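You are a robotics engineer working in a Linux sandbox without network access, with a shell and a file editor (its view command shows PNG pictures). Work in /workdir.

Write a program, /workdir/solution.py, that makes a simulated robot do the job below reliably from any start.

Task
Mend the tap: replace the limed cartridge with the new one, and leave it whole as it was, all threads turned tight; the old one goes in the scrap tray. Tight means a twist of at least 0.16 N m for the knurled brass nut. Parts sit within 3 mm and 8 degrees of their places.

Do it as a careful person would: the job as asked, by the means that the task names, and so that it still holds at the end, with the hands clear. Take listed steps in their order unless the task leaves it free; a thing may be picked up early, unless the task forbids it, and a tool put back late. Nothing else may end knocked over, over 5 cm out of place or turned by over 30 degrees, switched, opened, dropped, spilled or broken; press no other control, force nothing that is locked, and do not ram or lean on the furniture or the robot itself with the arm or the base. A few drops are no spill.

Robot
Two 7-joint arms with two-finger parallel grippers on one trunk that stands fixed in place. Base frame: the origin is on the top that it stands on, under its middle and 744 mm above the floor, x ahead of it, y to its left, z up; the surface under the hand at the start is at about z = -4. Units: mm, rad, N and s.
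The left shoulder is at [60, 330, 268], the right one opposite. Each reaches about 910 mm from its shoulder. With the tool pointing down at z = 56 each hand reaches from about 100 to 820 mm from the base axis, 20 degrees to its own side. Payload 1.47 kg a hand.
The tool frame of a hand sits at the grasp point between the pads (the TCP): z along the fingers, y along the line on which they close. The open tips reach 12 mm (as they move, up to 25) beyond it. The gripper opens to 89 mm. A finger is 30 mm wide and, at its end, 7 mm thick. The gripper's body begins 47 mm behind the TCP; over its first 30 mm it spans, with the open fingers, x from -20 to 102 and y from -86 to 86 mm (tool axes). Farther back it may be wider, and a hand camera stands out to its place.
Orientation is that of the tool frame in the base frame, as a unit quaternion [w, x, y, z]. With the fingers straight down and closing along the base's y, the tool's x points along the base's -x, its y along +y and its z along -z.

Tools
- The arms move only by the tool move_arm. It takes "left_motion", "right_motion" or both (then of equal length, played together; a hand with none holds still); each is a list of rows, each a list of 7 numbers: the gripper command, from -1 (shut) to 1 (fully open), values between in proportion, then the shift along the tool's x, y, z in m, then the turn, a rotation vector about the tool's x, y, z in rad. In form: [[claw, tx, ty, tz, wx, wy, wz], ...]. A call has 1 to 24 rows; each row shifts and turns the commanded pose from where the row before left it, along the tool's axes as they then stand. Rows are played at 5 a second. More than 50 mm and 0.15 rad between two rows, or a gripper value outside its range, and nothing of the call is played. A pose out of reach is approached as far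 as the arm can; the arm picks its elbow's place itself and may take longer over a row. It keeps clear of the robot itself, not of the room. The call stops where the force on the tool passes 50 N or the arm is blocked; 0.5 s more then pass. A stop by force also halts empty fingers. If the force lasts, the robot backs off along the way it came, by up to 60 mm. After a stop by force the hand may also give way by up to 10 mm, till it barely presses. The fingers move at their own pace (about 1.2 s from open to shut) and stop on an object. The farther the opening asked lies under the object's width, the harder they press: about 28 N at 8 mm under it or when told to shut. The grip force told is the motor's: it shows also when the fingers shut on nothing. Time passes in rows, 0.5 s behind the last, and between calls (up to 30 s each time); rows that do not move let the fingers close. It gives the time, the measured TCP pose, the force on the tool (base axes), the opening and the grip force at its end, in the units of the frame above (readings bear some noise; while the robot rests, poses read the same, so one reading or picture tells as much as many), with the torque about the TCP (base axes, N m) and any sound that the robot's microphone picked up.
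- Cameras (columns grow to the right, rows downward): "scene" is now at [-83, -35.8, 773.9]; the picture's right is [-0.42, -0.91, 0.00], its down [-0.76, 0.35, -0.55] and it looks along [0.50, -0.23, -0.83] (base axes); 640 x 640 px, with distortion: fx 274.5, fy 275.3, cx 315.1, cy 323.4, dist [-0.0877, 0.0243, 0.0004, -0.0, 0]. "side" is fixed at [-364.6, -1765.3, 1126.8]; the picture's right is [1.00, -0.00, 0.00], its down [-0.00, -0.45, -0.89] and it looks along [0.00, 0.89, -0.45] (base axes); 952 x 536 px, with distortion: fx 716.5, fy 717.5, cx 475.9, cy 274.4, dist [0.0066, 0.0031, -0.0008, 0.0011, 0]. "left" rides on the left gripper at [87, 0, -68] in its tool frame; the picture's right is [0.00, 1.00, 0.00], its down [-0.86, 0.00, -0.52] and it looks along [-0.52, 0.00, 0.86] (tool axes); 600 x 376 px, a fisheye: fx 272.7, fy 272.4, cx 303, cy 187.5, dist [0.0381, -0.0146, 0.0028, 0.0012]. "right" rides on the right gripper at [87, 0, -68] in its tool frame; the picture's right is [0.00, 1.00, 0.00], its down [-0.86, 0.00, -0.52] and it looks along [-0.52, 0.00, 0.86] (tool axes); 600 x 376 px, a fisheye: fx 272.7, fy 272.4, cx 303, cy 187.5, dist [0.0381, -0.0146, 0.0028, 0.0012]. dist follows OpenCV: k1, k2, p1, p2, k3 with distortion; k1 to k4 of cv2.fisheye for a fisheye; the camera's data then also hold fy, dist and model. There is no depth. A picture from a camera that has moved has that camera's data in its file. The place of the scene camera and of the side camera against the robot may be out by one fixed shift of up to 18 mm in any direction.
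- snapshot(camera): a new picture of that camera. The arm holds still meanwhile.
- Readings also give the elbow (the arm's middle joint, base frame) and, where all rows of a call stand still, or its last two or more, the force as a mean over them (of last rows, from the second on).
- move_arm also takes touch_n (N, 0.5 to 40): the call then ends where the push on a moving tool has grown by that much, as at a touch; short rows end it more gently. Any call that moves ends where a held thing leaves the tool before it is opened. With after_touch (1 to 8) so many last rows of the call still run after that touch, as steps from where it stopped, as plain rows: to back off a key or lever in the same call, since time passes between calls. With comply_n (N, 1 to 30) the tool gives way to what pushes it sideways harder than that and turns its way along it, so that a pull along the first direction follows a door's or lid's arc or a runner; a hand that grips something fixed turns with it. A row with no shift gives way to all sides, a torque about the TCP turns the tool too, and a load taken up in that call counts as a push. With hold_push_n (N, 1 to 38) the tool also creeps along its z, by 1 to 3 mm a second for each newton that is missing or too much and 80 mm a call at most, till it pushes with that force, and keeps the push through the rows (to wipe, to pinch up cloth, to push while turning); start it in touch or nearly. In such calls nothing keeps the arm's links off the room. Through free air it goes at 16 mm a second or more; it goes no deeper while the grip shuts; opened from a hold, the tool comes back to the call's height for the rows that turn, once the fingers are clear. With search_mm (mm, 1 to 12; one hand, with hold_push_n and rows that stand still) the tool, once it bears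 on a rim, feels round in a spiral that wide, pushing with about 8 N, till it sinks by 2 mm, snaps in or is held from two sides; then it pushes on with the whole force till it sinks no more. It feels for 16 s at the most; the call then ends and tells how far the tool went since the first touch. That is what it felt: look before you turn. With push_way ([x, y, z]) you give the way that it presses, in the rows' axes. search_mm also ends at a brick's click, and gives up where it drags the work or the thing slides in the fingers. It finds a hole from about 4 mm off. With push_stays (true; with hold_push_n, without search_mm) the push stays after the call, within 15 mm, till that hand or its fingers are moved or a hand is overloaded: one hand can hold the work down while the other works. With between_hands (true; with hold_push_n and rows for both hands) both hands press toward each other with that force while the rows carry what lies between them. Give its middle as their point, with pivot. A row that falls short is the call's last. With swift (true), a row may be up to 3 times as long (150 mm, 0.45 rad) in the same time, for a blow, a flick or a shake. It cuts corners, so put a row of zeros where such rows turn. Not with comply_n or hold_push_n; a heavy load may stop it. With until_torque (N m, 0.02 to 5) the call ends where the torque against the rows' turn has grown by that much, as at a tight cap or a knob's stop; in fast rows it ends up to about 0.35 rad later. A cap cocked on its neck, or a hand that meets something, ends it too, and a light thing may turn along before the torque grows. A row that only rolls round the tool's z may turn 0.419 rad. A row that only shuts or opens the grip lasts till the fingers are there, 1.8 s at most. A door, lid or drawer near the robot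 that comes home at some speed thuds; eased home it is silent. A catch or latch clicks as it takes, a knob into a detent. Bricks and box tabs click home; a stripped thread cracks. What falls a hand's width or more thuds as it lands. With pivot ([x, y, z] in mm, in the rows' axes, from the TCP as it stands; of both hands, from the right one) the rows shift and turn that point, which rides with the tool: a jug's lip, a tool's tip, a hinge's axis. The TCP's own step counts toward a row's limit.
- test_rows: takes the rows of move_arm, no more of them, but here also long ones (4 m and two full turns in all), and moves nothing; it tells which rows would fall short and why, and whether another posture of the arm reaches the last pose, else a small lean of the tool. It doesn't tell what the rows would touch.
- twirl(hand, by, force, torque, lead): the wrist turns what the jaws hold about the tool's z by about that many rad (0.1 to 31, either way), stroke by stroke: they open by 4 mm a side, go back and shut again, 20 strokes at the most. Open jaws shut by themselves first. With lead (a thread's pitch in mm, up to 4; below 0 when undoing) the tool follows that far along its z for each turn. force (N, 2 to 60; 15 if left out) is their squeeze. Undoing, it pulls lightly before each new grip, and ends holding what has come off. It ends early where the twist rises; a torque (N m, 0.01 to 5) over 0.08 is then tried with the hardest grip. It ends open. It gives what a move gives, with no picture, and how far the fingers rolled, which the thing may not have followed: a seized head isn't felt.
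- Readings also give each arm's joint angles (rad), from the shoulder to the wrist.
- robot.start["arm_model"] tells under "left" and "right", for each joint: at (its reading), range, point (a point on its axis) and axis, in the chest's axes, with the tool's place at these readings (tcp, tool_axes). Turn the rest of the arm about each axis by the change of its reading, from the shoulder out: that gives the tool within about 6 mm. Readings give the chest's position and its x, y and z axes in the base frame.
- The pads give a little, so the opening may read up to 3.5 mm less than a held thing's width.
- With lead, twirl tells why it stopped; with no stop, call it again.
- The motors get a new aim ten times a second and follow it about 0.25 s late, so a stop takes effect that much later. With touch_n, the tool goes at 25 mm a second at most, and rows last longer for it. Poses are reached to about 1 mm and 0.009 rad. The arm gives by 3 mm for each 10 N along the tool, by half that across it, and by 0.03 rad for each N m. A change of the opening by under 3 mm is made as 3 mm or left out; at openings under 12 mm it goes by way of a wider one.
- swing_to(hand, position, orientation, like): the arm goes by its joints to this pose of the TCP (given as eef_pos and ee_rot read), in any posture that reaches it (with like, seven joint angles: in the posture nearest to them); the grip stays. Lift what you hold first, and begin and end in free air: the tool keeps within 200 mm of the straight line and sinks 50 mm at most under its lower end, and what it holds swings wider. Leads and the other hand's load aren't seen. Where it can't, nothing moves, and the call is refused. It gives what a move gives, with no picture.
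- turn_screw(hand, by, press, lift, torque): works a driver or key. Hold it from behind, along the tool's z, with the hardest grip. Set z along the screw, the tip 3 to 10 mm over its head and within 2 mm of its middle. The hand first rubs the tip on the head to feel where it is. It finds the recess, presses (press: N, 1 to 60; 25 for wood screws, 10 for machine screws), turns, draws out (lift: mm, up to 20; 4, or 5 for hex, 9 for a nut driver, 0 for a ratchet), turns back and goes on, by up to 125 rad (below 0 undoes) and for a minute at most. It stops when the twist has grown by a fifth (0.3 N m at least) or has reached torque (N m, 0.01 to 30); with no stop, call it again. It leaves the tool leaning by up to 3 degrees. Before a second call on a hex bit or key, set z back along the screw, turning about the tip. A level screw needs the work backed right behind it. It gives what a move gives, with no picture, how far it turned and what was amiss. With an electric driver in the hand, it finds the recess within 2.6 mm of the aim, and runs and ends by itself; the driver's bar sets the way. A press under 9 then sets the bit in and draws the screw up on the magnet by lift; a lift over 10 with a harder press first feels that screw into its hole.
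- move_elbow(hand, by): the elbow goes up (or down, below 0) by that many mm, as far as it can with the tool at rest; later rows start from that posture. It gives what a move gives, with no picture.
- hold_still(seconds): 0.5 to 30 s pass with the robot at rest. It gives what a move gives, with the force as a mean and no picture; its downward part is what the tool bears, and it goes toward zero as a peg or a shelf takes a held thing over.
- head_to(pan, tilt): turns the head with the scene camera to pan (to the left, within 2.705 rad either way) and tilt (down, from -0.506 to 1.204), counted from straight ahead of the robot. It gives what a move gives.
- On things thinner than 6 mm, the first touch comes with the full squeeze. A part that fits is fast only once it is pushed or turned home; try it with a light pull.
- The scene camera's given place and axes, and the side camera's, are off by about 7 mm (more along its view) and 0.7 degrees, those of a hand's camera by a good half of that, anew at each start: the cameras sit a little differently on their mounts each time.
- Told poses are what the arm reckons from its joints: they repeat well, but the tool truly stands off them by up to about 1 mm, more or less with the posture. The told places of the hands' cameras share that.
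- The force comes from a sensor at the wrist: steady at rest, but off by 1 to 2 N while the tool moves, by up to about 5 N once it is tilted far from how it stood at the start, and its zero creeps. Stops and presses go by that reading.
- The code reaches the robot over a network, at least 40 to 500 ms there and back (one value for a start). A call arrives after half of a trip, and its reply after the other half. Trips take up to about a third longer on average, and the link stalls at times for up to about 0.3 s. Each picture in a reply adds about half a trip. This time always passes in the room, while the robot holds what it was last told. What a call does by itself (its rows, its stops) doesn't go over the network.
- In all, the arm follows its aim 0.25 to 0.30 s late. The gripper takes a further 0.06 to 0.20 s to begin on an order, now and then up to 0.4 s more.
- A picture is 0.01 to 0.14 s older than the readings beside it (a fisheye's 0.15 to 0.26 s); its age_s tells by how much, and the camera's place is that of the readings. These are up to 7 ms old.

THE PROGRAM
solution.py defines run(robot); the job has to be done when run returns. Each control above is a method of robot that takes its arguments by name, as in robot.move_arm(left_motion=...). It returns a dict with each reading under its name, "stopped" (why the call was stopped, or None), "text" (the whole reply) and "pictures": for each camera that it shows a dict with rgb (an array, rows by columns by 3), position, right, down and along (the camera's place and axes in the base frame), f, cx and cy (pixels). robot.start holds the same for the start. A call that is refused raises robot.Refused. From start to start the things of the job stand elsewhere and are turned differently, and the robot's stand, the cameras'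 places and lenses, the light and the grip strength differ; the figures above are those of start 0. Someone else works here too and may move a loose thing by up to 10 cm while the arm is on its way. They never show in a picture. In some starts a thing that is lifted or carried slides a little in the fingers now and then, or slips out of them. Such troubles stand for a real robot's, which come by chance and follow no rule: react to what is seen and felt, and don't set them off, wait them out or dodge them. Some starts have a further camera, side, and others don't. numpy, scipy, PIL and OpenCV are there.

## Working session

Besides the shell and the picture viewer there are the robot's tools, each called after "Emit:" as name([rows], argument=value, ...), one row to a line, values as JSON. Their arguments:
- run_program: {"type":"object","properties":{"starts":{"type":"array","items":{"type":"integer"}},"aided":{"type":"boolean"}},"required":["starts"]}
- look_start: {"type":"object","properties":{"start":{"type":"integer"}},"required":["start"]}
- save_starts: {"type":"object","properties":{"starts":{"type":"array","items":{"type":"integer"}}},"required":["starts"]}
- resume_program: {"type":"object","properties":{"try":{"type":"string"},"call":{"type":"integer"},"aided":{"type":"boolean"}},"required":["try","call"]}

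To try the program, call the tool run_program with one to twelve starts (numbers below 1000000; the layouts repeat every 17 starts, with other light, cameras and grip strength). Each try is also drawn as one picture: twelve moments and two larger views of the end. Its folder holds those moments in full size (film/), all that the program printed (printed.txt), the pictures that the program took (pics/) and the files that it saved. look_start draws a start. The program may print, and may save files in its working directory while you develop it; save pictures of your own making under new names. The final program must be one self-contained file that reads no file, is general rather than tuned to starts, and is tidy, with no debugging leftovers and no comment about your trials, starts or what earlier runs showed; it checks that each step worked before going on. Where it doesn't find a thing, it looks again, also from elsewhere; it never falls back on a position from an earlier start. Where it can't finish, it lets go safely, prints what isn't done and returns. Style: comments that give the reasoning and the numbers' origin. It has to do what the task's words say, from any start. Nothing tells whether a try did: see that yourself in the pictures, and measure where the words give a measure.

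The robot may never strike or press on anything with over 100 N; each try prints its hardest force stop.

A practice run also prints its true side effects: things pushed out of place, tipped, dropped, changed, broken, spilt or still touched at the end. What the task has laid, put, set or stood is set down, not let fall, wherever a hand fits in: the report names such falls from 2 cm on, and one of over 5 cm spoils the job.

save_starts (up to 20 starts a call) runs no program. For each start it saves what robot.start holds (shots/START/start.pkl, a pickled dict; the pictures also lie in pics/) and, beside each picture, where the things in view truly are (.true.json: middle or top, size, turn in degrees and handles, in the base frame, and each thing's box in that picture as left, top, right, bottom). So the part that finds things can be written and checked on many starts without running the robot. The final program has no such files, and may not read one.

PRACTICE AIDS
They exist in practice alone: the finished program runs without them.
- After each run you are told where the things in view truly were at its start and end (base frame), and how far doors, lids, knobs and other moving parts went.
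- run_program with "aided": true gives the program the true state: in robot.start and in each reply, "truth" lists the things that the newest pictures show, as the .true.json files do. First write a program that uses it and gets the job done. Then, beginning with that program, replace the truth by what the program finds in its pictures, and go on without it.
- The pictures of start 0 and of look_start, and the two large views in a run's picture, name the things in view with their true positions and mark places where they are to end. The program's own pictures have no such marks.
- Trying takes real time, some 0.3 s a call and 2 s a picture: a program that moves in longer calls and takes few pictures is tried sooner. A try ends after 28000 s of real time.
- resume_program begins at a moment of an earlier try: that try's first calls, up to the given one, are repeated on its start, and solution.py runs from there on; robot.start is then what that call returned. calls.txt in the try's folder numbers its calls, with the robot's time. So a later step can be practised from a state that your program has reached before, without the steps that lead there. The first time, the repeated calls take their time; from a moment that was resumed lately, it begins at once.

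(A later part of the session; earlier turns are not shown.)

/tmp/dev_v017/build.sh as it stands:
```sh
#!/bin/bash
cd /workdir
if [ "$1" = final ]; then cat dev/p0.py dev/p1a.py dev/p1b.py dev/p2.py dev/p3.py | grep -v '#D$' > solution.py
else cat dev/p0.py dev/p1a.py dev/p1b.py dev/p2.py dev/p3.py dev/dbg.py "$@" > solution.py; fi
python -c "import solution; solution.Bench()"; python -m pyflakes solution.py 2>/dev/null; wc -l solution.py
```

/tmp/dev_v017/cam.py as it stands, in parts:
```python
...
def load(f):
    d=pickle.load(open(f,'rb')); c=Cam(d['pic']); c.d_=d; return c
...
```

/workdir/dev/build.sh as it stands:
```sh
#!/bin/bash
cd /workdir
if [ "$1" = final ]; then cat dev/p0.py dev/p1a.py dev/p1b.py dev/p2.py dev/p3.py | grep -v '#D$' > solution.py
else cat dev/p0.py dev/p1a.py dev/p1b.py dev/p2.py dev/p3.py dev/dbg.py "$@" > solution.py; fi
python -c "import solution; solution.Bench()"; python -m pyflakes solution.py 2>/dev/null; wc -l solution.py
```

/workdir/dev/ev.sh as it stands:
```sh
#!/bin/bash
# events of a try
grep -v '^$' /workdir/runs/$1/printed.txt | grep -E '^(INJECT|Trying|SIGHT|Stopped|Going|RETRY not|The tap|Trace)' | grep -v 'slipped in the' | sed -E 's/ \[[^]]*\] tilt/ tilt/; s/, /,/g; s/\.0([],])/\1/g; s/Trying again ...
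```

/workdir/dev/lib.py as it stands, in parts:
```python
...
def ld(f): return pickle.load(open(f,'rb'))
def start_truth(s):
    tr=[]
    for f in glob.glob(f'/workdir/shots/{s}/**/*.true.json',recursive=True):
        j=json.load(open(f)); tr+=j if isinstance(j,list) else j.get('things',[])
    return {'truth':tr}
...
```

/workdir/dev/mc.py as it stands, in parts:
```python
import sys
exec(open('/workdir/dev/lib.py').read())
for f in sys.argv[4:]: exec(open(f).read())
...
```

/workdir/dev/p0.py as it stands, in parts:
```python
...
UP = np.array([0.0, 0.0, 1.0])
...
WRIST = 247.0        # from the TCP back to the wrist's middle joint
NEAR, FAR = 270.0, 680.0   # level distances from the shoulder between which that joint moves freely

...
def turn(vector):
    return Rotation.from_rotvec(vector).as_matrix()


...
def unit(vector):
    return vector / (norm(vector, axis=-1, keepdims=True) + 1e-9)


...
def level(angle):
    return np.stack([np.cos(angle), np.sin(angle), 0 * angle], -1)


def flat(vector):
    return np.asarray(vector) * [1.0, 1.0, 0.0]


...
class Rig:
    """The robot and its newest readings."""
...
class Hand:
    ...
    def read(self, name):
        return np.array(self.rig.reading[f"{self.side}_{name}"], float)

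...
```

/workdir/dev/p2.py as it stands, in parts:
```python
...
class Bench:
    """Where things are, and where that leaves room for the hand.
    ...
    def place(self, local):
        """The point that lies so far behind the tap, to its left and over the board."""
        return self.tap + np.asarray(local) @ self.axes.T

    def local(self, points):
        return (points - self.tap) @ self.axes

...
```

Emit:
run_program(starts=[108,109,110,111,112,113,114,115,116,117,118,123], aided=false)

```text
start 108: the program ran to its end; ended at 661 s after 391 calls; force stops 0; side effects: none; picture: runs/032_start108/film.png
truly, at the start (base frame, mm): new cartridge middle [418.0, 70.0, 42.0], turned -25.0 degrees; chrome tap cover middle [367.0, 163.0, 95.0], turned -149.0 degrees; black tap lever middle [352.0, 188.0, 135.0], turned -149.0 degrees; scrap tray top [198.0, 79.0, 7.0], turned -177.0 degrees; tap leaflet middle [538.0, -74.0, 123.0], turned -144.0 degrees; basin tap body middle [354.0, 184.0, 45.0], turned -149.0 degrees; tap work board middle [372.0, 154.0, 4.0], turned -149.0 degrees; scrap tray middle [198.0, 79.0, 15.0], turned -177.0 degrees
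truly, at the end (base frame, mm): new cartridge middle [367.0, 163.0, 102.0], turned -79.0 degrees; chrome tap cover middle [367.0, 163.0, 95.0], turned 179.0 degrees; black tap lever middle [352.0, 188.0, 135.0], turned -149.0 degrees; limed cartridge middle [203.0, 71.0, 46.0], turned 64.0 degrees; scrap tray top [198.0, 79.0, 7.0], turned -177.0 degrees; scrap tray middle [198.0, 79.0, 15.0], turned -177.0 degrees; basin tap body middle [354.0, 184.0, 45.0], turned -149.0 degrees; tap work board middle [372.0, 154.0, 4.0], turned -149.0 degrees; tap leaflet middle [538.0, -74.0, 123.0], turned -144.0 degrees
The tap is mended and whole, and the limed cartridge is in the scrap tray.

start 109: the program ran to its end; ended at 362 s after 198 calls; force stops 0; side effects: tap leaflet is still touched; tp limed was dropped, not set down; picture: runs/032_start109/film.png
truly, at the start (base frame, mm): new cartridge middle [627.0, 165.0, 45.0], turned 12.0 degrees; chrome tap cover middle [532.0, 24.0, 98.0], turned 3.0 degrees; black tap lever middle [534.0, -5.0, 138.0], turned 3.0 degrees; scrap tray top [699.0, -18.0, 9.0], turned 3.0 degrees; basin tap body middle [533.0, -1.0, 47.0], turned 3.0 degrees; tap leaflet middle [594.0, 323.0, 126.0], turned 5.0 degrees; tap work board middle [532.0, 34.0, 6.0], turned 3.0 degrees
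truly, at the end (base frame, mm): new cartridge middle [627.0, 164.0, 45.0], turned 12.0 degrees; red pressure ring middle [688.0, 131.0, 11.0], turned -112.0 degrees; knurled brass nut middle [355.0, -64.0, 23.0], turned 160.0 degrees; chrome tap cover middle [290.0, 73.0, 27.0], turned 45.0 degrees; black tap lever middle [393.0, 49.0, 14.0], turned 9.0 degrees; limed cartridge middle [717.0, -43.0, 24.0], turned -126.0 degrees; scrap tray top [704.0, -18.0, 9.0], turned 2.0 degrees; scrap tray middle [704.0, -18.0, 18.0], turned 2.0 degrees; basin tap body middle [533.0, 0.0, 47.0], turned 3.0 degrees; tap work board middle [532.0, 34.0, 6.0], turned 3.0 degrees; tap leaflet middle [597.0, 293.0, 126.0], turned 11.0 degrees
Trying again: the hand met something on its way.
Trying again: the hand met something on its way.
Trying again: the left arm was stopped: stopped in row 9 (left hand): the arm was blocked (forearm on something outside); the commanded pose is now the measured one.
Trying again: the left arm was stopped: stopped in row 2 (left hand): the arm was blocked (forearm on something outside); the commanded pose is now the measured one.
Trying again: the left arm was stopped: stopped in row 2 (left hand): the arm was blocked (forearm on something outside); the commanded pose is now the measured one.
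Trying again: the left arm was stopped: stopped in row 2 (left hand): the arm was blocked (forearm on something outside); the commanded pose is now the measured one.
Trying again: the left arm was stopped: stopped in row 2 (left hand): the arm was blocked (forearm on something outside); the commanded pose is now the measured one.
Trying again: the left arm was stopped: stopped in row 2 (left hand): the arm was blocked (forearm on something outside); the commanded pose is now the measured one.
Stopped: the left arm does not reach [695. -12. 231.].
Not done: take out the limed cartridge, put on the new cartridge, put on the ring, put on the nut, put on the cover, put on the lever, see that the limed cartridge is in the tray

start 110: the program ran to its end; ended at 733 s after 398 calls; force stops 0; side effects: none; picture: runs/032_start110/film.png
truly, at the start (base frame, mm): new cartridge middle [390.0, -303.0, 49.0], turned -137.0 degrees; chrome tap cover middle [268.0, -191.0, 102.0], turned -91.0 degrees; black tap lever middle [239.0, -191.0, 142.0], turned -91.0 degrees; scrap tray top [216.0, -355.0, 14.0], turned -91.0 degrees; scrap tray middle [216.0, -355.0, 23.0], turned -91.0 degrees; tap leaflet middle [572.0, -84.0, 131.0], turned -92.0 degrees; basin tap body middle [244.0, -191.0, 52.0], turned -91.0 degrees; tap work board middle [278.0, -191.0, 11.0], turned -91.0 degrees
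truly, at the end (base frame, mm): new cartridge middle [268.0, -191.0, 109.0], turned -169.0 degrees; chrome tap cover middle [268.0, -191.0, 102.0], turned -100.0 degrees; black tap lever middle [239.0, -190.0, 142.0], turned -92.0 degrees; limed cartridge middle [201.0, -356.0, 53.0], turned 99.0 degrees; scrap tray top [216.0, -355.0, 14.0], turned -91.0 degrees; scrap tray middle [216.0, -355.0, 23.0], turned -91.0 degrees; basin tap body middle [243.0, -191.0, 52.0], turned -91.0 degrees; water jug middle [172.0, 630.0, 171.0], turned -71.0 degrees; steamer tank lid middle [384.0, 707.0, 213.0], turned to -0.0 degrees (shut 0.0, open 115.0); tap work board middle [278.0, -191.0, 11.0], turned -91.0 degrees; facial steamer middle [403.0, 707.0, 227.0], turned -91.0 degrees; steamer switch middle [326.0, 716.0, 129.0], turned to -0.0 degrees (shut 0.0, open 16.0); facial steamer plug middle [585.0, 654.0, 213.0], turned -91.0 degrees; facial steamer cord middle [522.0, 652.0, 118.0]; tap leaflet middle [572.0, -84.0, 131.0], turned -92.0 degrees
truly, parts that move: steamer tank lid turns from 0 (shut) to 115 (open) degrees: -0 at the start, -0 to -0 on the way, -0 at the end; steamer switch turns from 0 (shut) to 16 (open) degrees: -0 at the start, -0 to -0 on the way, -0 at the end
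The tap is mended and whole, and the limed cartridge is in the scrap tray.

start 111: the program ran to its end; ended at 790 s after 374 calls; force stops 0; side effects: none; picture: runs/032_start111/film.png
truly, at the start (base frame, mm): new cartridge middle [425.0, 31.0, 43.0], turned -111.0 degrees; chrome tap cover middle [425.0, 193.0, 96.0], turned -147.0 degrees; black tap lever middle [409.0, 218.0, 136.0], turned -147.0 degrees; scrap tray top [288.0, 171.0, 7.0], turned 114.0 degrees; tap leaflet middle [534.0, -88.0, 124.0], turned -149.0 degrees; basin tap body middle [411.0, 214.0, 45.0], turned -147.0 degrees; tap work board middle [430.0, 185.0, 4.0], turned -147.0 degrees; scrap tray middle [288.0, 171.0, 16.0], turned 114.0 degrees
truly, at the end (base frame, mm): new cartridge middle [425.0, 193.0, 103.0], turned -159.0 degrees; chrome tap cover middle [425.0, 193.0, 96.0], turned -80.0 degrees; black tap lever middle [409.0, 218.0, 136.0], turned -147.0 degrees; limed cartridge middle [297.0, 167.0, 47.0], turned 82.0 degrees; scrap tray top [289.0, 171.0, 7.0], turned 114.0 degrees; scrap tray middle [289.0, 171.0, 16.0], turned 114.0 degrees; basin tap body middle [412.0, 214.0, 45.0], turned -147.0 degrees; tap work board middle [431.0, 185.0, 4.0], turned -147.0 degrees; tap leaflet middle [534.0, -88.0, 124.0], turned -149.0 degrees
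The tap is mended and whole, and the limed cartridge is in the scrap tray.

start 112: the program ran to its end; ended at 719 s after 384 calls; force stops 0; side effects: none; picture: runs/032_start112/film.png
truly, at the start (base frame, mm): new cartridge middle [421.0, -51.0, 44.0], turned 17.0 degrees; chrome tap cover middle [332.0, -87.0, 97.0], turned -86.0 degrees; black tap lever middle [303.0, -89.0, 137.0], turned -86.0 degrees; scrap tray top [359.0, -248.0, 9.0], turned -88.0 degrees; scrap tray middle [359.0, -248.0, 17.0], turned -88.0 degrees; basin tap body middle [308.0, -88.0, 47.0], turned -86.0 degrees; tap leaflet middle [631.0, -145.0, 125.0], turned -83.0 degrees; tap work board middle [342.0, -86.0, 6.0], turned -86.0 degrees
truly, at the end (base frame, mm): new cartridge middle [332.0, -87.0, 104.0], turned -45.0 degrees; chrome tap cover middle [332.0, -87.0, 97.0], turned -96.0 degrees; black tap lever middle [303.0, -88.0, 137.0], turned -87.0 degrees; limed cartridge middle [359.0, -247.0, 48.0], turned 133.0 degrees; scrap tray top [359.0, -248.0, 9.0], turned -88.0 degrees; scrap tray middle [359.0, -248.0, 17.0], turned -88.0 degrees; basin tap body middle [307.0, -88.0, 47.0], turned -86.0 degrees; tap work board middle [342.0, -86.0, 6.0], turned -86.0 degrees; tap leaflet middle [631.0, -145.0, 125.0], turned -83.0 degrees; water jug middle [170.0, 724.0, 165.0], turned -66.0 degrees; steamer tank lid middle [375.0, 818.0, 208.0], turned to -0.0 degrees (shut 0.0, open 115.0); facial steamer middle [394.0, 819.0, 222.0], turned -86.0 degrees
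truly, parts that move: steamer tank lid turns from 0 (shut) to 115 (open) degrees: -0 at the start, -0 to -0 on the way, -0 at the end
The tap is mended and whole, and the limed cartridge is in the scrap tray.

start 113: the program ran to its end; ended at 805 s after 447 calls; force stops 0; side effects: none; picture: runs/032_start113/film.png
truly, at the start (base frame, mm): new cartridge middle [474.0, -352.0, 43.0], turned -160.0 degrees; chrome tap cover middle [358.0, -177.0, 96.0], turned -82.0 degrees; black tap lever middle [328.0, -180.0, 136.0], turned -82.0 degrees; scrap tray top [330.0, -347.0, 8.0], turned -82.0 degrees; scrap tray middle [330.0, -347.0, 17.0], turned -82.0 degrees; basin tap body middle [333.0, -180.0, 46.0], turned -82.0 degrees; red t-shirt middle [398.0, -797.0, 24.0], its own corners (two of the hem, then the upper outer ends) [[320.0, -812.0, -6.0], [390.0, -794.0, -7.0], [460.0, -888.0, -7.0], [333.0, -728.0, -7.0]], the middle of its top edge [484.0, -809.0, -3.0], 21% lying open; tap work board middle [367.0, -175.0, 5.0], turned -82.0 degrees; tap leaflet middle [635.0, -69.0, 125.0], turned -87.0 degrees
truly, at the end (base frame, mm): new cartridge middle [358.0, -176.0, 103.0], turned -157.0 degrees; chrome tap cover middle [358.0, -176.0, 96.0], turned -24.0 degrees; black tap lever middle [329.0, -183.0, 136.0], turned -77.0 degrees; limed cartridge middle [338.0, -347.0, 47.0], turned 134.0 degrees; scrap tray top [330.0, -347.0, 8.0], turned -82.0 degrees; scrap tray middle [330.0, -347.0, 17.0], turned -82.0 degrees; basin tap body middle [333.0, -180.0, 46.0], turned -82.0 degrees; water jug middle [140.0, 622.0, 165.0], turned -62.0 degrees; steamer tank lid middle [339.0, 729.0, 207.0], turned to -0.0 degrees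 (shut 0.0, open 115.0); tap work board middle [368.0, -175.0, 5.0], turned -82.0 degrees; facial steamer middle [358.0, 731.0, 221.0], turned -82.0 degrees; facial steamer plug middle [545.0, 706.0, 207.0], turned -82.0 degrees; facial steamer cord middle [484.0, 695.0, 112.0]
truly, parts that move: steamer tank lid turns from 0 (shut) to 115 (open) degrees: -0 at the start, -0 to -0 on the way, -0 at the end; steamer switch turns from 0 (shut) to 16 (open) degrees: -0 at the start, -0 to -0 on the way, -0 at the end
Trying again: the lever slipped in the fingers.
The tap is mended and whole, and the limed cartridge is in the scrap tray.

start 114: the program ran to its end; ended at 799 s after 396 calls; force stops 0; side effects: none; picture: runs/032_start114/film.png
truly, at the start (base frame, mm): new cartridge middle [431.0, -216.0, 44.0], turned 82.0 degrees; chrome tap cover middle [303.0, -128.0, 97.0], turned -98.0 degrees; black tap lever middle [274.0, -124.0, 137.0], turned -98.0 degrees; scrap tray top [230.0, -285.0, 9.0], turned -98.0 degrees; basin tap body middle [278.0, -125.0, 47.0], turned -98.0 degrees; tap leaflet middle [581.0, -181.0, 125.0], turned -95.0 degrees; tap work board middle [313.0, -130.0, 6.0], turned -98.0 degrees; scrap tray middle [230.0, -285.0, 17.0], turned -98.0 degrees
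truly, at the end (base frame, mm): new cartridge middle [303.0, -128.0, 104.0], turned 39.0 degrees; chrome tap cover middle [303.0, -128.0, 97.0], turned -108.0 degrees; black tap lever middle [274.0, -123.0, 137.0], turned -100.0 degrees; limed cartridge middle [223.0, -284.0, 48.0], turned 120.0 degrees; scrap tray top [230.0, -284.0, 9.0], turned -98.0 degrees; scrap tray middle [230.0, -284.0, 17.0], turned -98.0 degrees; basin tap body middle [278.0, -125.0, 47.0], turned -98.0 degrees; tap work board middle [313.0, -130.0, 6.0], turned -98.0 degrees; water jug middle [311.0, 699.0, 165.0], turned -78.0 degrees; tap leaflet middle [581.0, -181.0, 125.0], turned -95.0 degrees; facial steamer middle [550.0, 745.0, 222.0], turned -98.0 degrees
truly, parts that move: steamer tank lid turns from 0 (shut) to 115 (open) degrees: -0 at the start, -0 to -0 on the way, -0 at the end
Trying again: the new cartridge slipped in the fingers.
The tap is mended and whole, and the limed cartridge is in the scrap tray.

start 115: the program ran to its end; ended at 652 s after 373 calls; force stops 0; side effects: none; picture: runs/032_start115/film.png
truly, at the start (base frame, mm): new cartridge middle [345.0, -184.0, 42.0], turned 82.0 degrees; chrome tap cover middle [257.0, -84.0, 95.0], turned -85.0 degrees; black tap lever middle [228.0, -87.0, 135.0], turned -85.0 degrees; limed cartridge middle [257.0, -84.0, 102.0], turned -85.0 degrees; scrap tray top [248.0, -228.0, 7.0], turned 21.0 degrees; red t-shirt middle [265.0, -706.0, 23.0], its own corners (two of the hem, then the upper outer ends) [[186.0, -717.0, -8.0], [258.0, -703.0, -8.0], [322.0, -801.0, -8.0], [204.0, -634.0, -8.0]], the middle of its top edge [350.0, -722.0, -4.0], 21% lying open; tap leaflet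 middle [540.0, -80.0, 123.0], turned -88.0 degrees; basin tap body middle [233.0, -86.0, 45.0], turned -85.0 degrees; tap work board middle [267.0, -84.0, 4.0], turned -85.0 degrees
truly, at the end (base frame, mm): new cartridge middle [258.0, -84.0, 102.0], turned 83.0 degrees; chrome tap cover middle [257.0, -84.0, 95.0], turned -95.0 degrees; black tap lever middle [228.0, -86.0, 135.0], turned -86.0 degrees; limed cartridge middle [248.0, -227.0, 46.0], turned 111.0 degrees; scrap tray top [248.0, -227.0, 7.0], turned 21.0 degrees; scrap tray middle [248.0, -227.0, 15.0], turned 21.0 degrees; basin tap body middle [233.0, -86.0, 45.0], turned -86.0 degrees; tap work board middle [268.0, -83.0, 4.0], turned -85.0 degrees; tap leaflet middle [540.0, -80.0, 123.0], turned -88.0 degrees; steamer tank lid middle [287.0, 821.0, 206.0], turned to -0.0 degrees (shut 0.0, open 115.0); water jug middle [83.0, 724.0, 163.0], turned -65.0 degrees; facial steamer middle [306.0, 822.0, 220.0], turned -85.0 degrees
truly, parts that move: steamer tank lid turns from 0 (shut) to 115 (open) degrees: -0 at the start, -0 to -0 on the way, -0 at the end
The tap is mended and whole, and the limed cartridge is in the scrap tray.

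start 116: the program ran to its end; ended at 648 s after 378 calls; force stops 0; side effects: none; picture: runs/032_start116/film.png
truly, at the start (base frame, mm): new cartridge middle [368.0, 18.0, 51.0], turned 176.0 degrees; chrome tap cover middle [377.0, 167.0, 104.0], turned -137.0 degrees; black tap lever middle [357.0, 189.0, 144.0], turned -137.0 degrees; scrap tray top [251.0, 66.0, 16.0], turned -10.0 degrees; tap leaflet middle [553.0, -47.0, 133.0], turned -140.0 degrees; basin tap body middle [361.0, 186.0, 54.0], turned -137.0 degrees; tap work board middle [384.0, 160.0, 13.0], turned -137.0 degrees; scrap tray middle [251.0, 66.0, 24.0], turned -10.0 degrees
truly, at the end (base frame, mm): new cartridge middle [378.0, 168.0, 111.0], turned 134.0 degrees; chrome tap cover middle [378.0, 168.0, 104.0], turned 166.0 degrees; black tap lever middle [358.0, 189.0, 144.0], turned -138.0 degrees; limed cartridge middle [251.0, 65.0, 55.0], turned 53.0 degrees; scrap tray top [251.0, 66.0, 16.0], turned -10.0 degrees; scrap tray middle [251.0, 66.0, 24.0], turned -10.0 degrees; basin tap body middle [361.0, 186.0, 54.0], turned -138.0 degrees; tap work board middle [384.0, 160.0, 13.0], turned -137.0 degrees; tap leaflet middle [553.0, -47.0, 133.0], turned -140.0 degrees
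The tap is mended and whole, and the limed cartridge is in the scrap tray.

start 117: the program ran to its end; ended at 702 s after 437 calls; force stops 0; side effects: none; picture: runs/032_start117/film.png
truly, at the start (base frame, mm): new cartridge middle [510.0, 227.0, 49.0], turned -102.0 degrees; chrome tap cover middle [415.0, 200.0, 102.0], turned -140.0 degrees; black tap lever middle [397.0, 222.0, 142.0], turned -140.0 degrees; scrap tray top [256.0, 133.0, 14.0], turned -140.0 degrees; tap leaflet middle [533.0, -46.0, 130.0], turned -143.0 degrees; scrap tray middle [256.0, 133.0, 22.0], turned -140.0 degrees; basin tap body middle [400.0, 219.0, 52.0], turned -140.0 degrees; tap work board middle [422.0, 192.0, 11.0], turned -140.0 degrees
truly, at the end (base frame, mm): new cartridge middle [416.0, 200.0, 109.0], turned -132.0 degrees; chrome tap cover middle [416.0, 200.0, 102.0], turned -161.0 degrees; black tap lever middle [397.0, 222.0, 142.0], turned -141.0 degrees; limed cartridge middle [261.0, 128.0, 53.0], turned 53.0 degrees; scrap tray top [256.0, 133.0, 14.0], turned -140.0 degrees; scrap tray middle [256.0, 133.0, 22.0], turned -140.0 degrees; basin tap body middle [400.0, 219.0, 52.0], turned -140.0 degrees; tap work board middle [422.0, 192.0, 11.0], turned -140.0 degrees; tap leaflet middle [533.0, -46.0, 130.0], turned -143.0 degrees
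Trying again: the nut slipped in the fingers.
Trying again: the nut slipped in the fingers.
Trying again: the ring slipped in the fingers.
The tap is mended and whole, and the limed cartridge is in the scrap tray.

start 118: the program ran to its end; ended at 740 s after 405 calls; force stops 0; side effects: none; picture: runs/032_start118/film.png
truly, at the start (base frame, mm): new cartridge middle [323.0, -279.0, 46.0], turned -176.0 degrees; chrome tap cover middle [247.0, -83.0, 99.0], turned -89.0 degrees; black tap lever middle [217.0, -83.0, 139.0], turned -89.0 degrees; scrap tray top [212.0, -233.0, 11.0], turned -55.0 degrees; tap leaflet middle [526.0, -190.0, 127.0], turned -89.0 degrees; basin tap body middle [222.0, -83.0, 49.0], turned -89.0 degrees; tap work board middle [257.0, -82.0, 8.0], turned -89.0 degrees; scrap tray middle [212.0, -233.0, 19.0], turned -55.0 degrees
truly, at the end (base frame, mm): new cartridge middle [246.0, -82.0, 106.0], turned -156.0 degrees; chrome tap cover middle [246.0, -82.0, 99.0], turned -116.0 degrees; black tap lever middle [217.0, -83.0, 139.0], turned -88.0 degrees; limed cartridge middle [204.0, -238.0, 50.0], turned 136.0 degrees; scrap tray top [212.0, -233.0, 11.0], turned -55.0 degrees; basin tap body middle [221.0, -82.0, 49.0], turned -89.0 degrees; scrap tray middle [212.0, -233.0, 19.0], turned -55.0 degrees; tap work board middle [257.0, -82.0, 8.0], turned -89.0 degrees; tap leaflet middle [526.0, -190.0, 127.0], turned -89.0 degrees; steamer tank lid middle [329.0, 819.0, 210.0], turned to -0.0 degrees (shut 0.0, open 115.0); water jug middle [120.0, 735.0, 167.0], turned -69.0 degrees; facial steamer middle [348.0, 820.0, 224.0], turned -89.0 degrees
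truly, parts that move: steamer tank lid turns from 0 (shut) to 115 (open) degrees: -0 at the start, -0 to -0 on the way, -0 at the end
The tap is mended and whole, and the limed cartridge is in the scrap tray.

start 123: the program ran to its end; ended at 667 s after 396 calls; force stops 0; side effects: none; picture: runs/032_start123/film.png
truly, at the start (base frame, mm): new cartridge middle [444.0, 156.0, 51.0], turned -68.0 degrees; chrome tap cover middle [463.0, 68.0, 104.0], turned 10.0 degrees; black tap lever middle [468.0, 39.0, 144.0], turned 10.0 degrees; scrap tray top [605.0, 61.0, 16.0], turned 92.0 degrees; tap leaflet middle [380.0, 346.0, 133.0], turned 8.0 degrees; basin tap body middle [467.0, 44.0, 54.0], turned 10.0 degrees; tap work board middle [462.0, 78.0, 13.0], turned 10.0 degrees
truly, at the end (base frame, mm): new cartridge middle [463.0, 69.0, 111.0], turned -106.0 degrees; chrome tap cover middle [463.0, 69.0, 104.0], turned 86.0 degrees; black tap lever middle [471.0, 40.0, 144.0], turned 15.0 degrees; limed cartridge middle [605.0, 59.0, 55.0], turned -98.0 degrees; scrap tray top [605.0, 60.0, 16.0], turned 92.0 degrees; scrap tray middle [605.0, 60.0, 25.0], turned 92.0 degrees; basin tap body middle [467.0, 44.0, 54.0], turned 10.0 degrees; tap work board middle [462.0, 78.0, 13.0], turned 10.0 degrees; tap leaflet middle [380.0, 346.0, 133.0], turned 8.0 degrees
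Trying again: the cover is not where it was.
The tap is mended and whole, and the limed cartridge is in the scrap tray.
```

View /workdir/runs/032_start109/film.png

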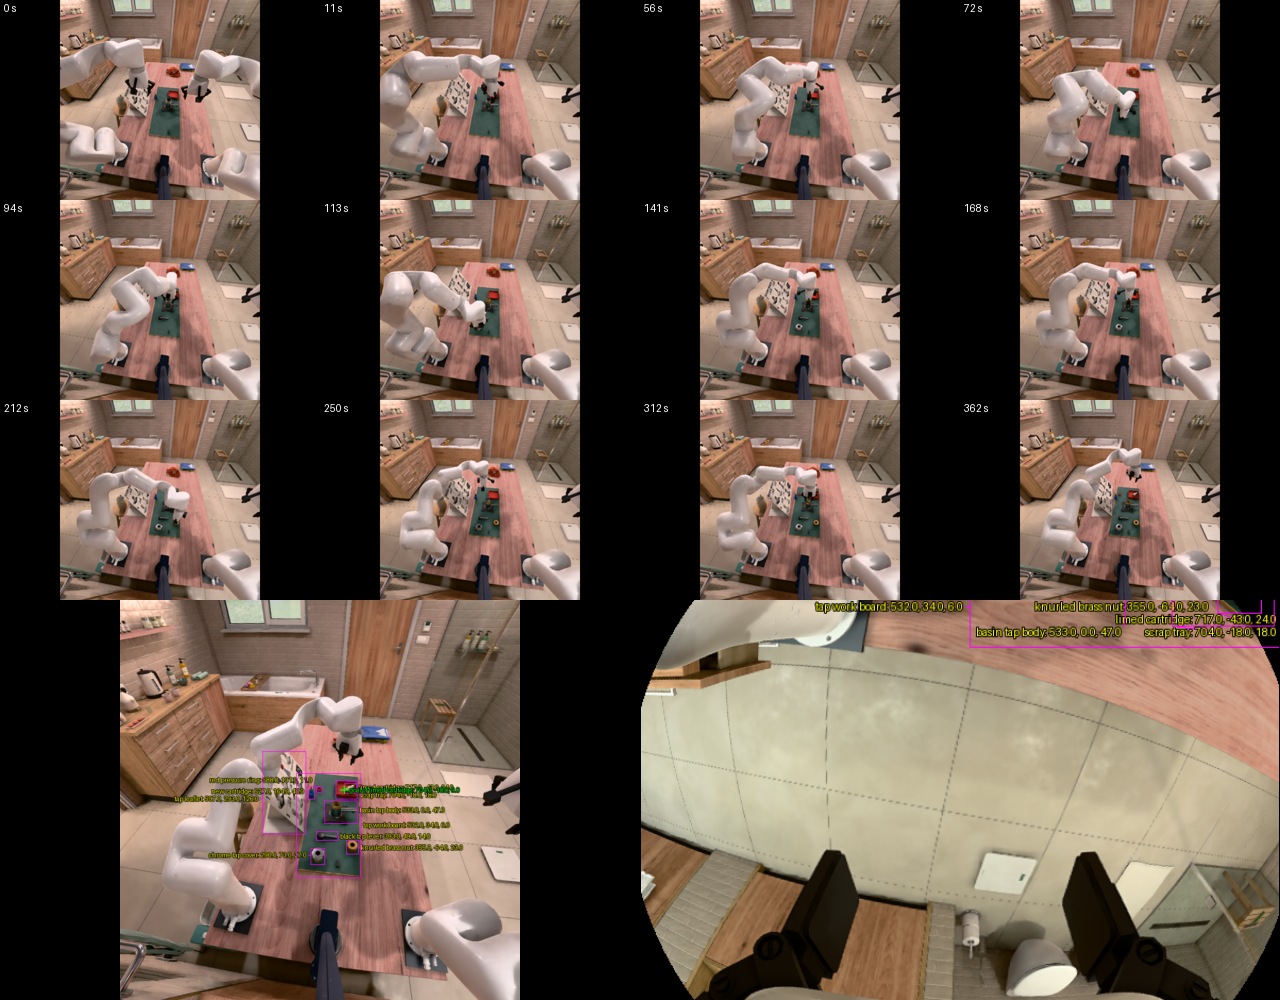

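```bash
cd /workdir; sed -n 150,200p runs/032_start109/calls.txt | cut -c1-170; ls runs/032_start109/film; ls runs/032_start109/pics | grep png | tr '\n' ' '
```

```text
150 280.2 s move_arm
151 280.4 s snapshot
152 283.3 s move_arm
153 283.6 s snapshot
154 286.4 s move_arm
155 286.6 s snapshot
156 290.8 s move_arm
157 296.4 s move_arm
158 298.1 s move_arm
159 301.7 s move_arm
160 303.2 s move_arm
161 304.6 s move_arm
162 305.9 s move_arm
163 307.2 s move_arm
164 308.6 s move_arm
165 309.9 s move_arm
166 310.8 s move_arm
167 312.1 s move_arm
168 316.4 s move_arm
169 317.6 s move_arm
170 319.1 s move_arm
171 320.5 s move_arm
172 321.8 s move_arm
173 323.1 s move_arm
174 324.5 s move_arm
175 325.8 s move_arm
176 327.1 s move_arm
177 328.1 s move_arm
178 329.0 s move_arm
179 332.2 s move_arm
180 334.4 s hold_still
181 335.4 s move_arm
182 337.6 s hold_still
183 338.6 s move_arm
184 340.8 s hold_still
185 342.7 s move_arm
186 344.8 s hold_still
187 345.8 s move_arm
188 348.0 s hold_still
189 349.0 s move_arm
190 350.0 s move_arm
191 352.2 s hold_still
192 353.2 s move_arm
193 354.1 s move_arm
194 355.0 s move_arm
195 355.9 s move_arm
196 360.1 s move_arm
197 361.4 s move_arm
198 362.4 s move_arm
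00_0s.png
01_11s.png
02_56s.png
03_72s.png
04_94s.png
05_113s.png
06_141s.png
07_168s.png
08_212s.png
09_250s.png
10_312s.png
11_362s.png
000_left.png 000_right.png 000_scene.png 000_side.png 001_scene.png 005_left.png 007_left.png 009_left.png 012_left.png 015_left.png 034_left.png 066_left.png 131_left.png 150_left.png 159_left.png 168_left.png 181_left.png 183_left.png 185_left.png 187_left.png 
```

```bash
cd /workdir && cat > dev/stands.py <<'E'
exec(open('/workdir/dev/lib.py').read())
import sys
out=[]
for s in sorted(int(x) for x in os.listdir('/workdir/shots') if x.isdigit()):
    tr=start_truth(s); g=lambda n:next((t for t in tr['truth'] if t['name']==n and 'centre' in t),None)
    b,c,n,t,l=[g(x) for x in ('tap work board','chrome tap cover','new cartridge','scrap tray','tap leaflet')]
    t=t or next(({'centre':x['top'],'yaw':x['yaw']} for x in tr['truth'] if x['name']=='scrap tray'),None)
    if not all((b,n,t,l)): print(s,'incomplete'); continue
    B=Bench(); B.facing=np.radians(b['yaw']+90); B.tap=np.array(b['centre'])-level(B.facing)*10-UP
    out.append((s,B.tap,B.facing,np.array(n['centre']),np.array(t['centre']),np.radians(t['yaw']),np.array(l['centre']),np.radians(l['yaw']+90)))
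    ends=B.place([[0,-170,0],[0,170,0]]); S={'L':np.array([60,330,0]),'R':np.array([60,-330,0])}; sp=lambda k,p:norm(flat(p-S[k]),axis=-1)
    k=min(S,key=lambda k:sp(k,ends).max()); o='LR'.replace(k,'')
    far=max(sp(k,np.array([B.tap,n['centre'],t['centre']])))
    if B.local(S[k])[0]>-60 or far>640: print(s,s%17,'facing',round(np.degrees(B.facing)),'tap',B.tap[:2].round(),k,'shoulder',B.local(S[k])[:2].round(),'spans tap/new/tray',sp(k,np.array([B.tap,n['centre'],t['centre']])).round(),'other',sp(o,np.array([B.tap,n['centre'],t['centre']])).round(),'leaf',B.local(l['centre'])[:2].round())
pickle.dump(out,open('/workdir/dev/lay.pkl','wb')); print(len(out))
E
python dev/stands.py; python - <<'E'
import pickle,pprint
d=pickle.load(open('/workdir/shots/0/start.pkl','rb')); pprint.pprint(d['arm_model']['left'],width=200,compact=True)
E
```

```text
7 7 facing 93 tap [533.  24.] L shoulder [330. 456.] spans tap/new/tray [563. 591. 728.] other [590. 753. 711.] leaf [295. -77.]
21 incomplete
24 7 facing 93 tap [533.  24.] L shoulder [330. 456.] spans tap/new/tray [563. 591. 728.] other [590. 753. 711.] leaf [295. -77.]
41 7 facing 93 tap [533.  24.] L shoulder [330. 456.] spans tap/new/tray [563. 591. 728.] other [590. 753. 711.] leaf [295. -77.]
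58 7 facing 93 tap [533.  24.] L shoulder [330. 456.] spans tap/new/tray [563. 591. 728.] other [590. 753. 711.] leaf [295. -77.]
75 7 facing 93 tap [533.  24.] L shoulder [330. 456.] spans tap/new/tray [563. 591. 728.] other [590. 753. 711.] leaf [295. -77.]
92 7 facing 93 tap [533.  24.] L shoulder [330. 456.] spans tap/new/tray [563. 591. 728.] other [590. 753. 711.] leaf [295. -77.]
95
{'at': [0.49672, 0.17802, 0.23422, 1.55806, -0.04154, 1.40953, -2.40611],
 'axis': [[0.0, 0.0, -1.0], [0.4766, 0.8791, 0.0], [-0.1557, 0.0844, -0.9842], [0.6644, 0.7462, -0.0411], [-0.7329, 0.6613, 0.1598], [0.6699, 0.7424, -0.0001], [-0.0006, 0.0006, 1.0]],
 'point': [[60.0, 330.0, 0.0], [60.0, 330.0, 0.0], [105.6, 305.3, 288.4], [144.0, 270.6, 279.4], [406.4, 38.2, 301.1], [406.4, 38.2, 301.1], [462.8, -12.8, 204.1]],
 'range': [[-3.05433, 3.05433], [-2.02458, 2.05949], [-3.05433, 3.05433], [-0.05236, 3.15905], [-3.05433, 3.05433], [-1.65806, 3.10669], [-3.05433, 3.05433]],
 'slides': [False, False, False, False, False, False, False],
 'tcp': [462.9, -12.9, 54.3],
 'tool_axes': [[-1.0, -0.0014, -0.0006], [-0.0014, 1.0, -0.0006], [0.0006, -0.0006, -1.0]]}
```

```bash
cd /workdir && cat >> dev/dbg.py <<'E'
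_do=Rig.do
def do(s,control,**k):
    _do(s,control,**k); o=s.reading
    with open('joints.txt','a') as f: print(repr((control,o['time'],*[[list(map(float,o[f'{a}_{n}'])) for n in ('joint angles','elbow','eef_pos')] for a in ('left','right')])),file=f)
Rig.do=do
E
dev/build.sh
```

```text
1616 solution.py
```

Emit:
run_program(starts=[109,123], aided=true)

```text
start 109: the program ran to its end; ended at 404 s after 229 calls; force stops 0; side effects: none; picture: runs/033_start109/film.png
truly, at the start (base frame, mm): new cartridge middle [627.0, 165.0, 45.0], turned 12.0 degrees; chrome tap cover middle [532.0, 24.0, 98.0], turned 3.0 degrees; black tap lever middle [534.0, -5.0, 138.0], turned 3.0 degrees; scrap tray top [699.0, -18.0, 9.0], turned 3.0 degrees; basin tap body middle [533.0, -1.0, 47.0], turned 3.0 degrees; tap leaflet middle [594.0, 323.0, 126.0], turned 5.0 degrees; tap work board middle [532.0, 34.0, 6.0], turned 3.0 degrees
truly, at the end (base frame, mm): new cartridge middle [627.0, 165.0, 45.0], turned 12.0 degrees; red pressure ring middle [658.0, 96.0, 11.0], turned -126.0 degrees; knurled brass nut middle [355.0, -64.0, 23.0], turned 160.0 degrees; chrome tap cover middle [290.0, 75.0, 27.0], turned 45.0 degrees; black tap lever middle [394.0, 49.0, 14.0], turned 7.0 degrees; limed cartridge middle [673.0, -5.0, 49.0], turned -100.0 degrees; scrap tray top [697.0, -19.0, 9.0], turned 3.0 degrees; scrap tray middle [697.0, -19.0, 18.0], turned 3.0 degrees; basin tap body middle [533.0, 0.0, 47.0], turned 3.0 degrees; tap work board middle [532.0, 34.0, 6.0], turned 3.0 degrees; tap leaflet middle [595.0, 349.0, 126.0], turned -2.0 degrees

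start 123: the program ran to its end; ended at 705 s after 425 calls; force stops 0; side effects: none; picture: runs/033_start123/film.png
truly, at the start (base frame, mm): new cartridge middle [444.0, 156.0, 51.0], turned -68.0 degrees; chrome tap cover middle [463.0, 68.0, 104.0], turned 10.0 degrees; black tap lever middle [468.0, 39.0, 144.0], turned 10.0 degrees; scrap tray top [605.0, 61.0, 16.0], turned 92.0 degrees; tap leaflet middle [380.0, 346.0, 133.0], turned 8.0 degrees; basin tap body middle [467.0, 44.0, 54.0], turned 10.0 degrees; tap work board middle [462.0, 78.0, 13.0], turned 10.0 degrees
truly, at the end (base frame, mm): new cartridge middle [463.0, 68.0, 111.0], turned -106.0 degrees; chrome tap cover middle [463.0, 68.0, 104.0], turned 92.0 degrees; black tap lever middle [470.0, 40.0, 144.0], turned 12.0 degrees; limed cartridge middle [605.0, 60.0, 55.0], turned -98.0 degrees; scrap tray top [605.0, 60.0, 16.0], turned 92.0 degrees; scrap tray middle [605.0, 60.0, 25.0], turned 92.0 degrees; basin tap body middle [467.0, 44.0, 54.0], turned 10.0 degrees; tap work board middle [462.0, 78.0, 13.0], turned 10.0 degrees; tap leaflet middle [380.0, 346.0, 133.0], turned 8.0 degrees
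```

```bash
cd /workdir && bash dev/ev.sh 033_start109; cat > dev/links.py <<'E'
exec(open('/workdir/dev/lib.py').read())
import sys
M=ld('/workdir/shots/0/start.pkl')['arm_model']
def fk(side,q):
    m=M[side]; P=np.array(m['point']+[m['tcp']],float); A=np.array(m['axis'],float)
    knee=P[4]+A[4]*((P[3]-P[4])@A[4]); P=np.vstack([P,knee]); idx=np.array([0,1,2,3,4,5,6,7,3.5])
    for j in range(7):
        R=turn(A[j]*(q[j]-m['at'][j])); o=P[j].copy(); k=idx>j; P[k]=o+(P[k]-o)@R.T; A[j+1:]=A[j+1:]@R.T
    return P+[0,0,268]
def swivel(P):
    u=unit(P[4]-P[0]); e=P[3]-P[0]; e-=u*(e@u); up=unit(UP-u*u[2]); return np.degrees(np.arctan2(e@np.cross(up,u),e@up)),norm(e)
def leafgap(P,c,f):
    top=np.array([c[0],c[1],c[2]+132])+level(f+np.pi/2)*np.linspace(-210,210,43)[:,None]
    pts=np.vstack([np.linspace(P[a],P[b],12) for a,b in ((0,2),(2,3),(3,8),(8,4),(4,6))])
    return norm(pts[:,None]-top,axis=2).min()
if __name__=='__main__':
  dd,side=sys.argv[1:3]; c=eval(sys.argv[3]); last=None
  for i,l in enumerate(open(f'/workdir/runs/{dd}/joints.txt')):
    r=eval(l); q,e,p=r[2+(side=='right')]; P=fk(side,q); s=swivel(P); g=leafgap(P,c,np.radians(c[3]+90))
    if last is None or abs(s[0]-last[0])>12 or abs(g-last[1])>40 or r[0]=='move_elbow': print(r[1],r[0][5:],np.round(p).astype(int),'swivel %.0f r %.0f'%s,'elbow z',e[2],'gap %.0f'%g,np.round(q,1)); last=(s[0],g)
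E
python dev/links.py 033_start109 left 594,323,126,5; echo;  python dev/links.py 033_start123 left 380,346,133,8 | head -40
```

```text
the hand met something on its way.
the hand met something on its way.
  s ring pic 16 0.82 tilt 0 err [0.6,1.9,0.1] truetilt 0
the left arm does not reach [692. -14. 159.].
the left arm does not reach [692. -14. 171.].
the left arm does not reach [691. -14. 183.].
the left arm does not reach [691. -14. 195.].
the left arm does not reach [691. -14. 208.].
the left arm does not reach [671.  -1. 220.].
Stopped: the left arm does not reach [670.   0. 232.].
Stopped: the left arm does not reach [669.  -0. 300.].
4.1 arm [341 194 369] swivel 25 r 244 elbow z 534.1 gap 287 [ 1.1 -0.6 -0.4  2.1 -0.2  1.6 -2.4]
6.9 arm [542  30 338] swivel -13 r 140 elbow z 525.0 gap 320 [ 1.   0.4 -0.6  1.3  0.2  1.5 -2.1]
12.5 arm [404  23 286] swivel 4 r 223 elbow z 563.2 gap 326 [ 1.5 -0.1 -0.7  1.9 -0.1  1.3 -0.2]
15.9 arm [638  56 288] swivel -34 r 88 elbow z 455.0 gap 274 [ 0.9  0.8 -0.8  1.   0.5  1.6  0.4]
27.6 arm [532  24 204] swivel -15 r 192 elbow z 521.0 gap 308 [ 1.1  0.4 -0.7  1.7  0.3  1.2 -1.1]
68.2 arm [392  75 201] swivel 1 r 243 elbow z 562.2 gap 278 [ 1.3 -0.  -0.6  2.1 -0.2  1.2 -0.6]
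84.1 arm [531  25 187] swivel -13 r 196 elbow z 521.0 gap 301 [ 1.1  0.4 -0.6  1.7  0.2  1.1 -1.4]
97.7 arm [533  25 107] swivel -26 r 205 elbow z 488.0 gap 283 [ 1.3  0.6 -0.8  1.8  0.5  1.   0. ]
110.6 arm [290  75 204] swivel 24 r 276 elbow z 539.8 gap 265 [ 1.6 -0.5 -0.7  2.5 -0.4  1.1  1.7]
116.2 arm [290  74  50] swivel 4 r 289 elbow z 561.9 gap 224 [ 1.8 -0.1 -1.   2.7 -0.1  0.5  1.5]
123.6 arm [290  74 177] swivel 22 r 279 elbow z 544.1 gap 254 [ 1.6 -0.5 -0.7  2.5 -0.4  1.   1.7]
129.3 arm [533  25 188] swivel 54 r 188 elbow z 446.2 gap 214 [ 2.7 -0.9 -1.7  1.7 -0.9  1.4 -1.7]
133.2 arm [532  25 106] swivel 55 r 200 elbow z 418.9 gap 161 [ 2.7 -1.  -1.8  1.7 -1.   1.3 -1.6]
138.4 arm [532  26 108] swivel 30 r 205 elbow z 481.1 gap 210 [ 2.9 -0.7 -2.2  1.8 -0.6  1.   2.6]
146.7 arm [533  26 109] swivel 67 r 198 elbow z 381.0 gap 133 [ 2.7 -1.2 -1.7  1.7 -1.2  1.4 -1.6]
153.7 arm [532  26 109] swivel 30 r 206 elbow z 481.0 gap 209 [ 2.9 -0.7 -2.2  1.8 -0.6  1.   2.6]
161.4 arm [533  25 109] swivel 68 r 198 elbow z 380.1 gap 132 [ 2.7 -1.2 -1.7  1.7 -1.2  1.4 -1.5]
168.7 arm [533  25 112] swivel 32 r 205 elbow z 479.1 gap 209 [ 2.9 -0.7 -2.2  1.8 -0.6  1.   2.6]
177.0 arm [532  24 112] swivel 67 r 197 elbow z 382.0 gap 135 [ 2.7 -1.2 -1.7  1.7 -1.2  1.4 -1.5]
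185.0 arm [532  25 113] swivel 32 r 205 elbow z 479.0 gap 209 [ 2.9 -0.7 -2.2  1.8 -0.6  1.   2.6]
193.2 arm [532  25 114] swivel 68 r 198 elbow z 380.9 gap 134 [ 2.7 -1.2 -1.7  1.7 -1.2  1.4 -1.5]
199.8 arm [533  25 113] swivel 32 r 204 elbow z 477.9 gap 209 [ 2.9 -0.7 -2.2  1.8 -0.6  1.   2.6]
203.8 arm [533  25 199] swivel 30 r 191 elbow z 500.9 gap 263 [ 2.9 -0.6 -2.1  1.7 -0.5  1.2  2.5]
207.0 arm [355 -64 198] swivel 24 r 228 elbow z 534.1 gap 308 [ 2.8 -0.4 -1.8  2.  -0.4  1.1  2.5]
212.6 arm [356 -64  45] swivel 35 r 240 elbow z 474.0 gap 221 [ 3.1 -0.7 -2.1  2.1 -0.8  0.9  2.7]
221.4 arm [356 -63 181] swivel 33 r 230 elbow z 514.9 gap 292 [ 2.8 -0.5 -1.7  2.  -0.6  1.1  2.6]
223.2 arm [532  26 188] swivel 44 r 192 elbow z 472.0 gap 234 [ 2.8 -0.8 -1.9  1.7 -0.7  1.3  2. ]
236.2 arm [650  89 198] swivel 66 r 127 elbow z 396.2 gap 161 [ 2.8 -1.1 -1.7  1.2 -1.1  1.6 -0.5]
242.2 arm [657  92  74] swivel 61 r 150 elbow z 363.8 gap 107 [ 2.8 -1.2 -1.9  1.4 -1.1  1.3 -0.4]
248.8 arm [656  92 211] swivel 61 r 125 elbow z 411.0 gap 174 [ 2.8 -1.  -1.8  1.2 -1.   1.6 -0.5]
255.2 arm [675  91  74] swivel 62 r 134 elbow z 354.2 gap 102 [ 2.9 -1.2 -1.9  1.3 -1.1  1.4 -0.5]
262.1 arm [674  90 223] swivel 63 r 98 elbow z 401.9 gap 158 [ 2.9 -1.1 -1.8  1.  -1.   1.6 -0.6]
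268.5 arm [650  90  67] swivel 62 r 150 elbow z 358.1 gap 100 [ 2.8 -1.2 -1.9  1.4 -1.1  1.3 -0.5]
279.7 arm [657  97 181] swivel 63 r 128 elbow z 397.2 gap 162 [ 2.8 -1.1 -1.8  1.2 -1.   1.5 -0.5]
292.6 arm [657  98 200] swivel 41 r 127 elbow z 440.0 gap 202 [ 2.9 -0.8 -2.2  1.2 -0.7  1.4  2.2]
302.4 arm [550  36 190] swivel 65 r 181 elbow z 414.0 gap 189 [ 2.7 -1.  -1.6  1.6 -1.   1.5 -0.7]
307.7 arm [532  26 115] swivel 69 r 197 elbow z 377.1 gap 132 [ 2.7 -1.2 -1.6  1.7 -1.2  1.4 -1.1]
315.5 arm [532  25 126] swivel 53 r 198 elbow z 430.0 gap 177 [ 2.7 -0.9 -1.8  1.7 -1.   1.3  0.8]
324.3 arm [532  25 128] swivel 69 r 196 elbow z 381.9 gap 141 [ 2.7 -1.2 -1.6  1.7 -1.2  1.5 -1.1]
336.1 arm [532  26 127] swivel 55 r 198 elbow z 426.1 gap 173 [ 2.7 -1.  -1.8  1.7 -1.   1.3  0.8]
343.7 arm [664  -7 160] swivel 81 r 103 elbow z 343.0 gap 92 [ 3.1 -1.3 -1.6  1.1 -1.4  1.6  0.7]
403.9 arm [670   4 234] swivel 76 r 92 elbow z 380.9 gap 133 [ 3.1 -1.2 -1.6  1.  -1.3  1.6  0.6]

3.4 arm [350 176 400] swivel 12 r 229 elbow z 551.1 gap 113 [ 0.8 -0.5 -0.2  2.  -0.1  1.6 -2.5]
12.5 arm [595  95 286] swivel -5 r 151 elbow z 520.1 gap 107 [ 0.6  0.4 -0.2  1.4  0.1  1.4  0.6]
128.9 arm [462  71 114] swivel -22 r 246 elbow z 527.9 gap 113 [ 1.7  0.4 -1.1  2.1  0.5  0.9  1.8]
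136.7 arm [462  70 115] swivel -5 r 248 elbow z 546.1 gap 113 [ 1.   0.2 -0.4  2.2  0.1  0.8 -2.3]
142.6 arm [463  69 116] swivel -22 r 245 elbow z 526.8 gap 113 [ 1.7  0.4 -1.1  2.1  0.5  0.9  1.8]
149.4 arm [463  69 116] swivel -5 r 247 elbow z 546.1 gap 113 [ 1.   0.2 -0.4  2.2  0.1  0.8 -2.3]
155.3 arm [462  70 117] swivel -21 r 245 elbow z 529.0 gap 113 [ 1.6  0.4 -1.1  2.1  0.5  0.9  1.9]
163.4 arm [462  70 117] swivel -5 r 247 elbow z 545.9 gap 113 [ 1.   0.2 -0.5  2.2  0.1  0.8 -2.3]
171.0 arm [462  69 118] swivel -21 r 245 elbow z 530.1 gap 113 [ 1.6  0.4 -1.1  2.1  0.5  0.9  1.9]
177.8 arm [462  69 119] swivel -5 r 247 elbow z 546.0 gap 113 [ 1.   0.2 -0.4  2.2  0.1  0.8 -2.3]
183.8 arm [463  70 119] swivel -20 r 246 elbow z 531.9 gap 113 [ 1.6  0.4 -1.1  2.1  0.4  0.9  1.9]
191.0 arm [298 -42 208] swivel 8 r 248 elbow z 562.0 gap 113 [ 2.1 -0.1 -1.1  2.2 -0.1  1.   2.3]
192.6 arm [297 -42 125] swivel -6 r 260 elbow z 557.1 gap 113 [ 2.1  0.1 -1.1  2.3  0.1  0.8  2.1]
212.1 arm [462  69 132] swivel -18 r 245 elbow z 536.9 gap 113 [ 1.6  0.3 -1.1  2.1  0.4  0.9  1.2]
219.2 arm [689 168 204] swivel -37 r 115 elbow z 437.8 gap 92 [ 0.7  0.8 -0.9  1.1  0.6  1.4  0.9]
237.0 arm [462  67 193] swivel -2 r 237 elbow z 556.0 gap 113 [ 1.   0.1 -0.4  2.1  0.   1.  -1.8]
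272.9 arm [606  60 162] swivel -18 r 169 elbow z 485.9 gap 105 [ 0.9  0.6 -0.6  1.5  0.3  1.1 -0.2]
291.9 arm [443 156 188] swivel 5 r 260 elbow z 564.1 gap 113 [ 1.1 -0.1 -0.6  2.3 -0.1  1.  -0.1]
320.8 arm [463  69 151] swivel -7 r 243 elbow z 550.1 gap 113 [ 1.3  0.2 -0.8  2.1  0.2  0.9  1.3]
374.8 arm [649 160 206] swivel -25 r 154 elbow z 483.0 gap 102 [ 0.8  0.6 -0.7  1.4  0.4  1.3  0.4]
403.9 arm [462  68 218] swivel -2 r 232 elbow z 557.9 gap 113 [ 1.3  0.1 -0.7  2.   0.   1.1  0.6]
473.5 arm [462  69 124] swivel -15 r 246 elbow z 539.0 gap 113 [ 1.5  0.3 -1.   2.1  0.3  0.9  2. ]
560.1 arm [215  86 195] swivel 29 r 287 elbow z 513.1 gap 113 [ 1.7 -0.7 -0.6  2.7 -0.4  1.2 -1. ]
580.7 arm [255  96 208] swivel 11 r 284 elbow z 540.0 gap 113 [ 1.2 -0.6 -0.3  2.6 -0.2  1.1  0.7]
593.4 arm [214  88 196] swivel 27 r 288 elbow z 515.9 gap 113 [ 1.6 -0.7 -0.6  2.7 -0.4  1.2 -0.8]
602.9 arm [212  88  43] swivel 12 r 296 elbow z 559.0 gap 113 [ 1.7 -0.3 -0.8  2.9 -0.4  0.5 -0.9]
620.0 arm [464  68 223] swivel -3 r 230 elbow z 557.9 gap 113 [ 1.3  0.1 -0.8  2.   0.   1.1  0.4]
656.8 arm [313 108 204] swivel 12 r 265 elbow z 560.1 gap 113 [ 1.5 -0.3 -0.6  2.4 -0.3  1.3 -0.3]
662.5 arm [318  91  87] swivel 0 r 274 elbow z 560.9 gap 113 [ 1.4 -0.  -0.6  2.5 -0.1  0.9 -0.4]
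703.5 arm [603  59 212] swivel -29 r 157 elbow z 482.8 gap 107 [ 1.1  0.6 -0.9  1.4  0.5  1.3 -0.3]
```

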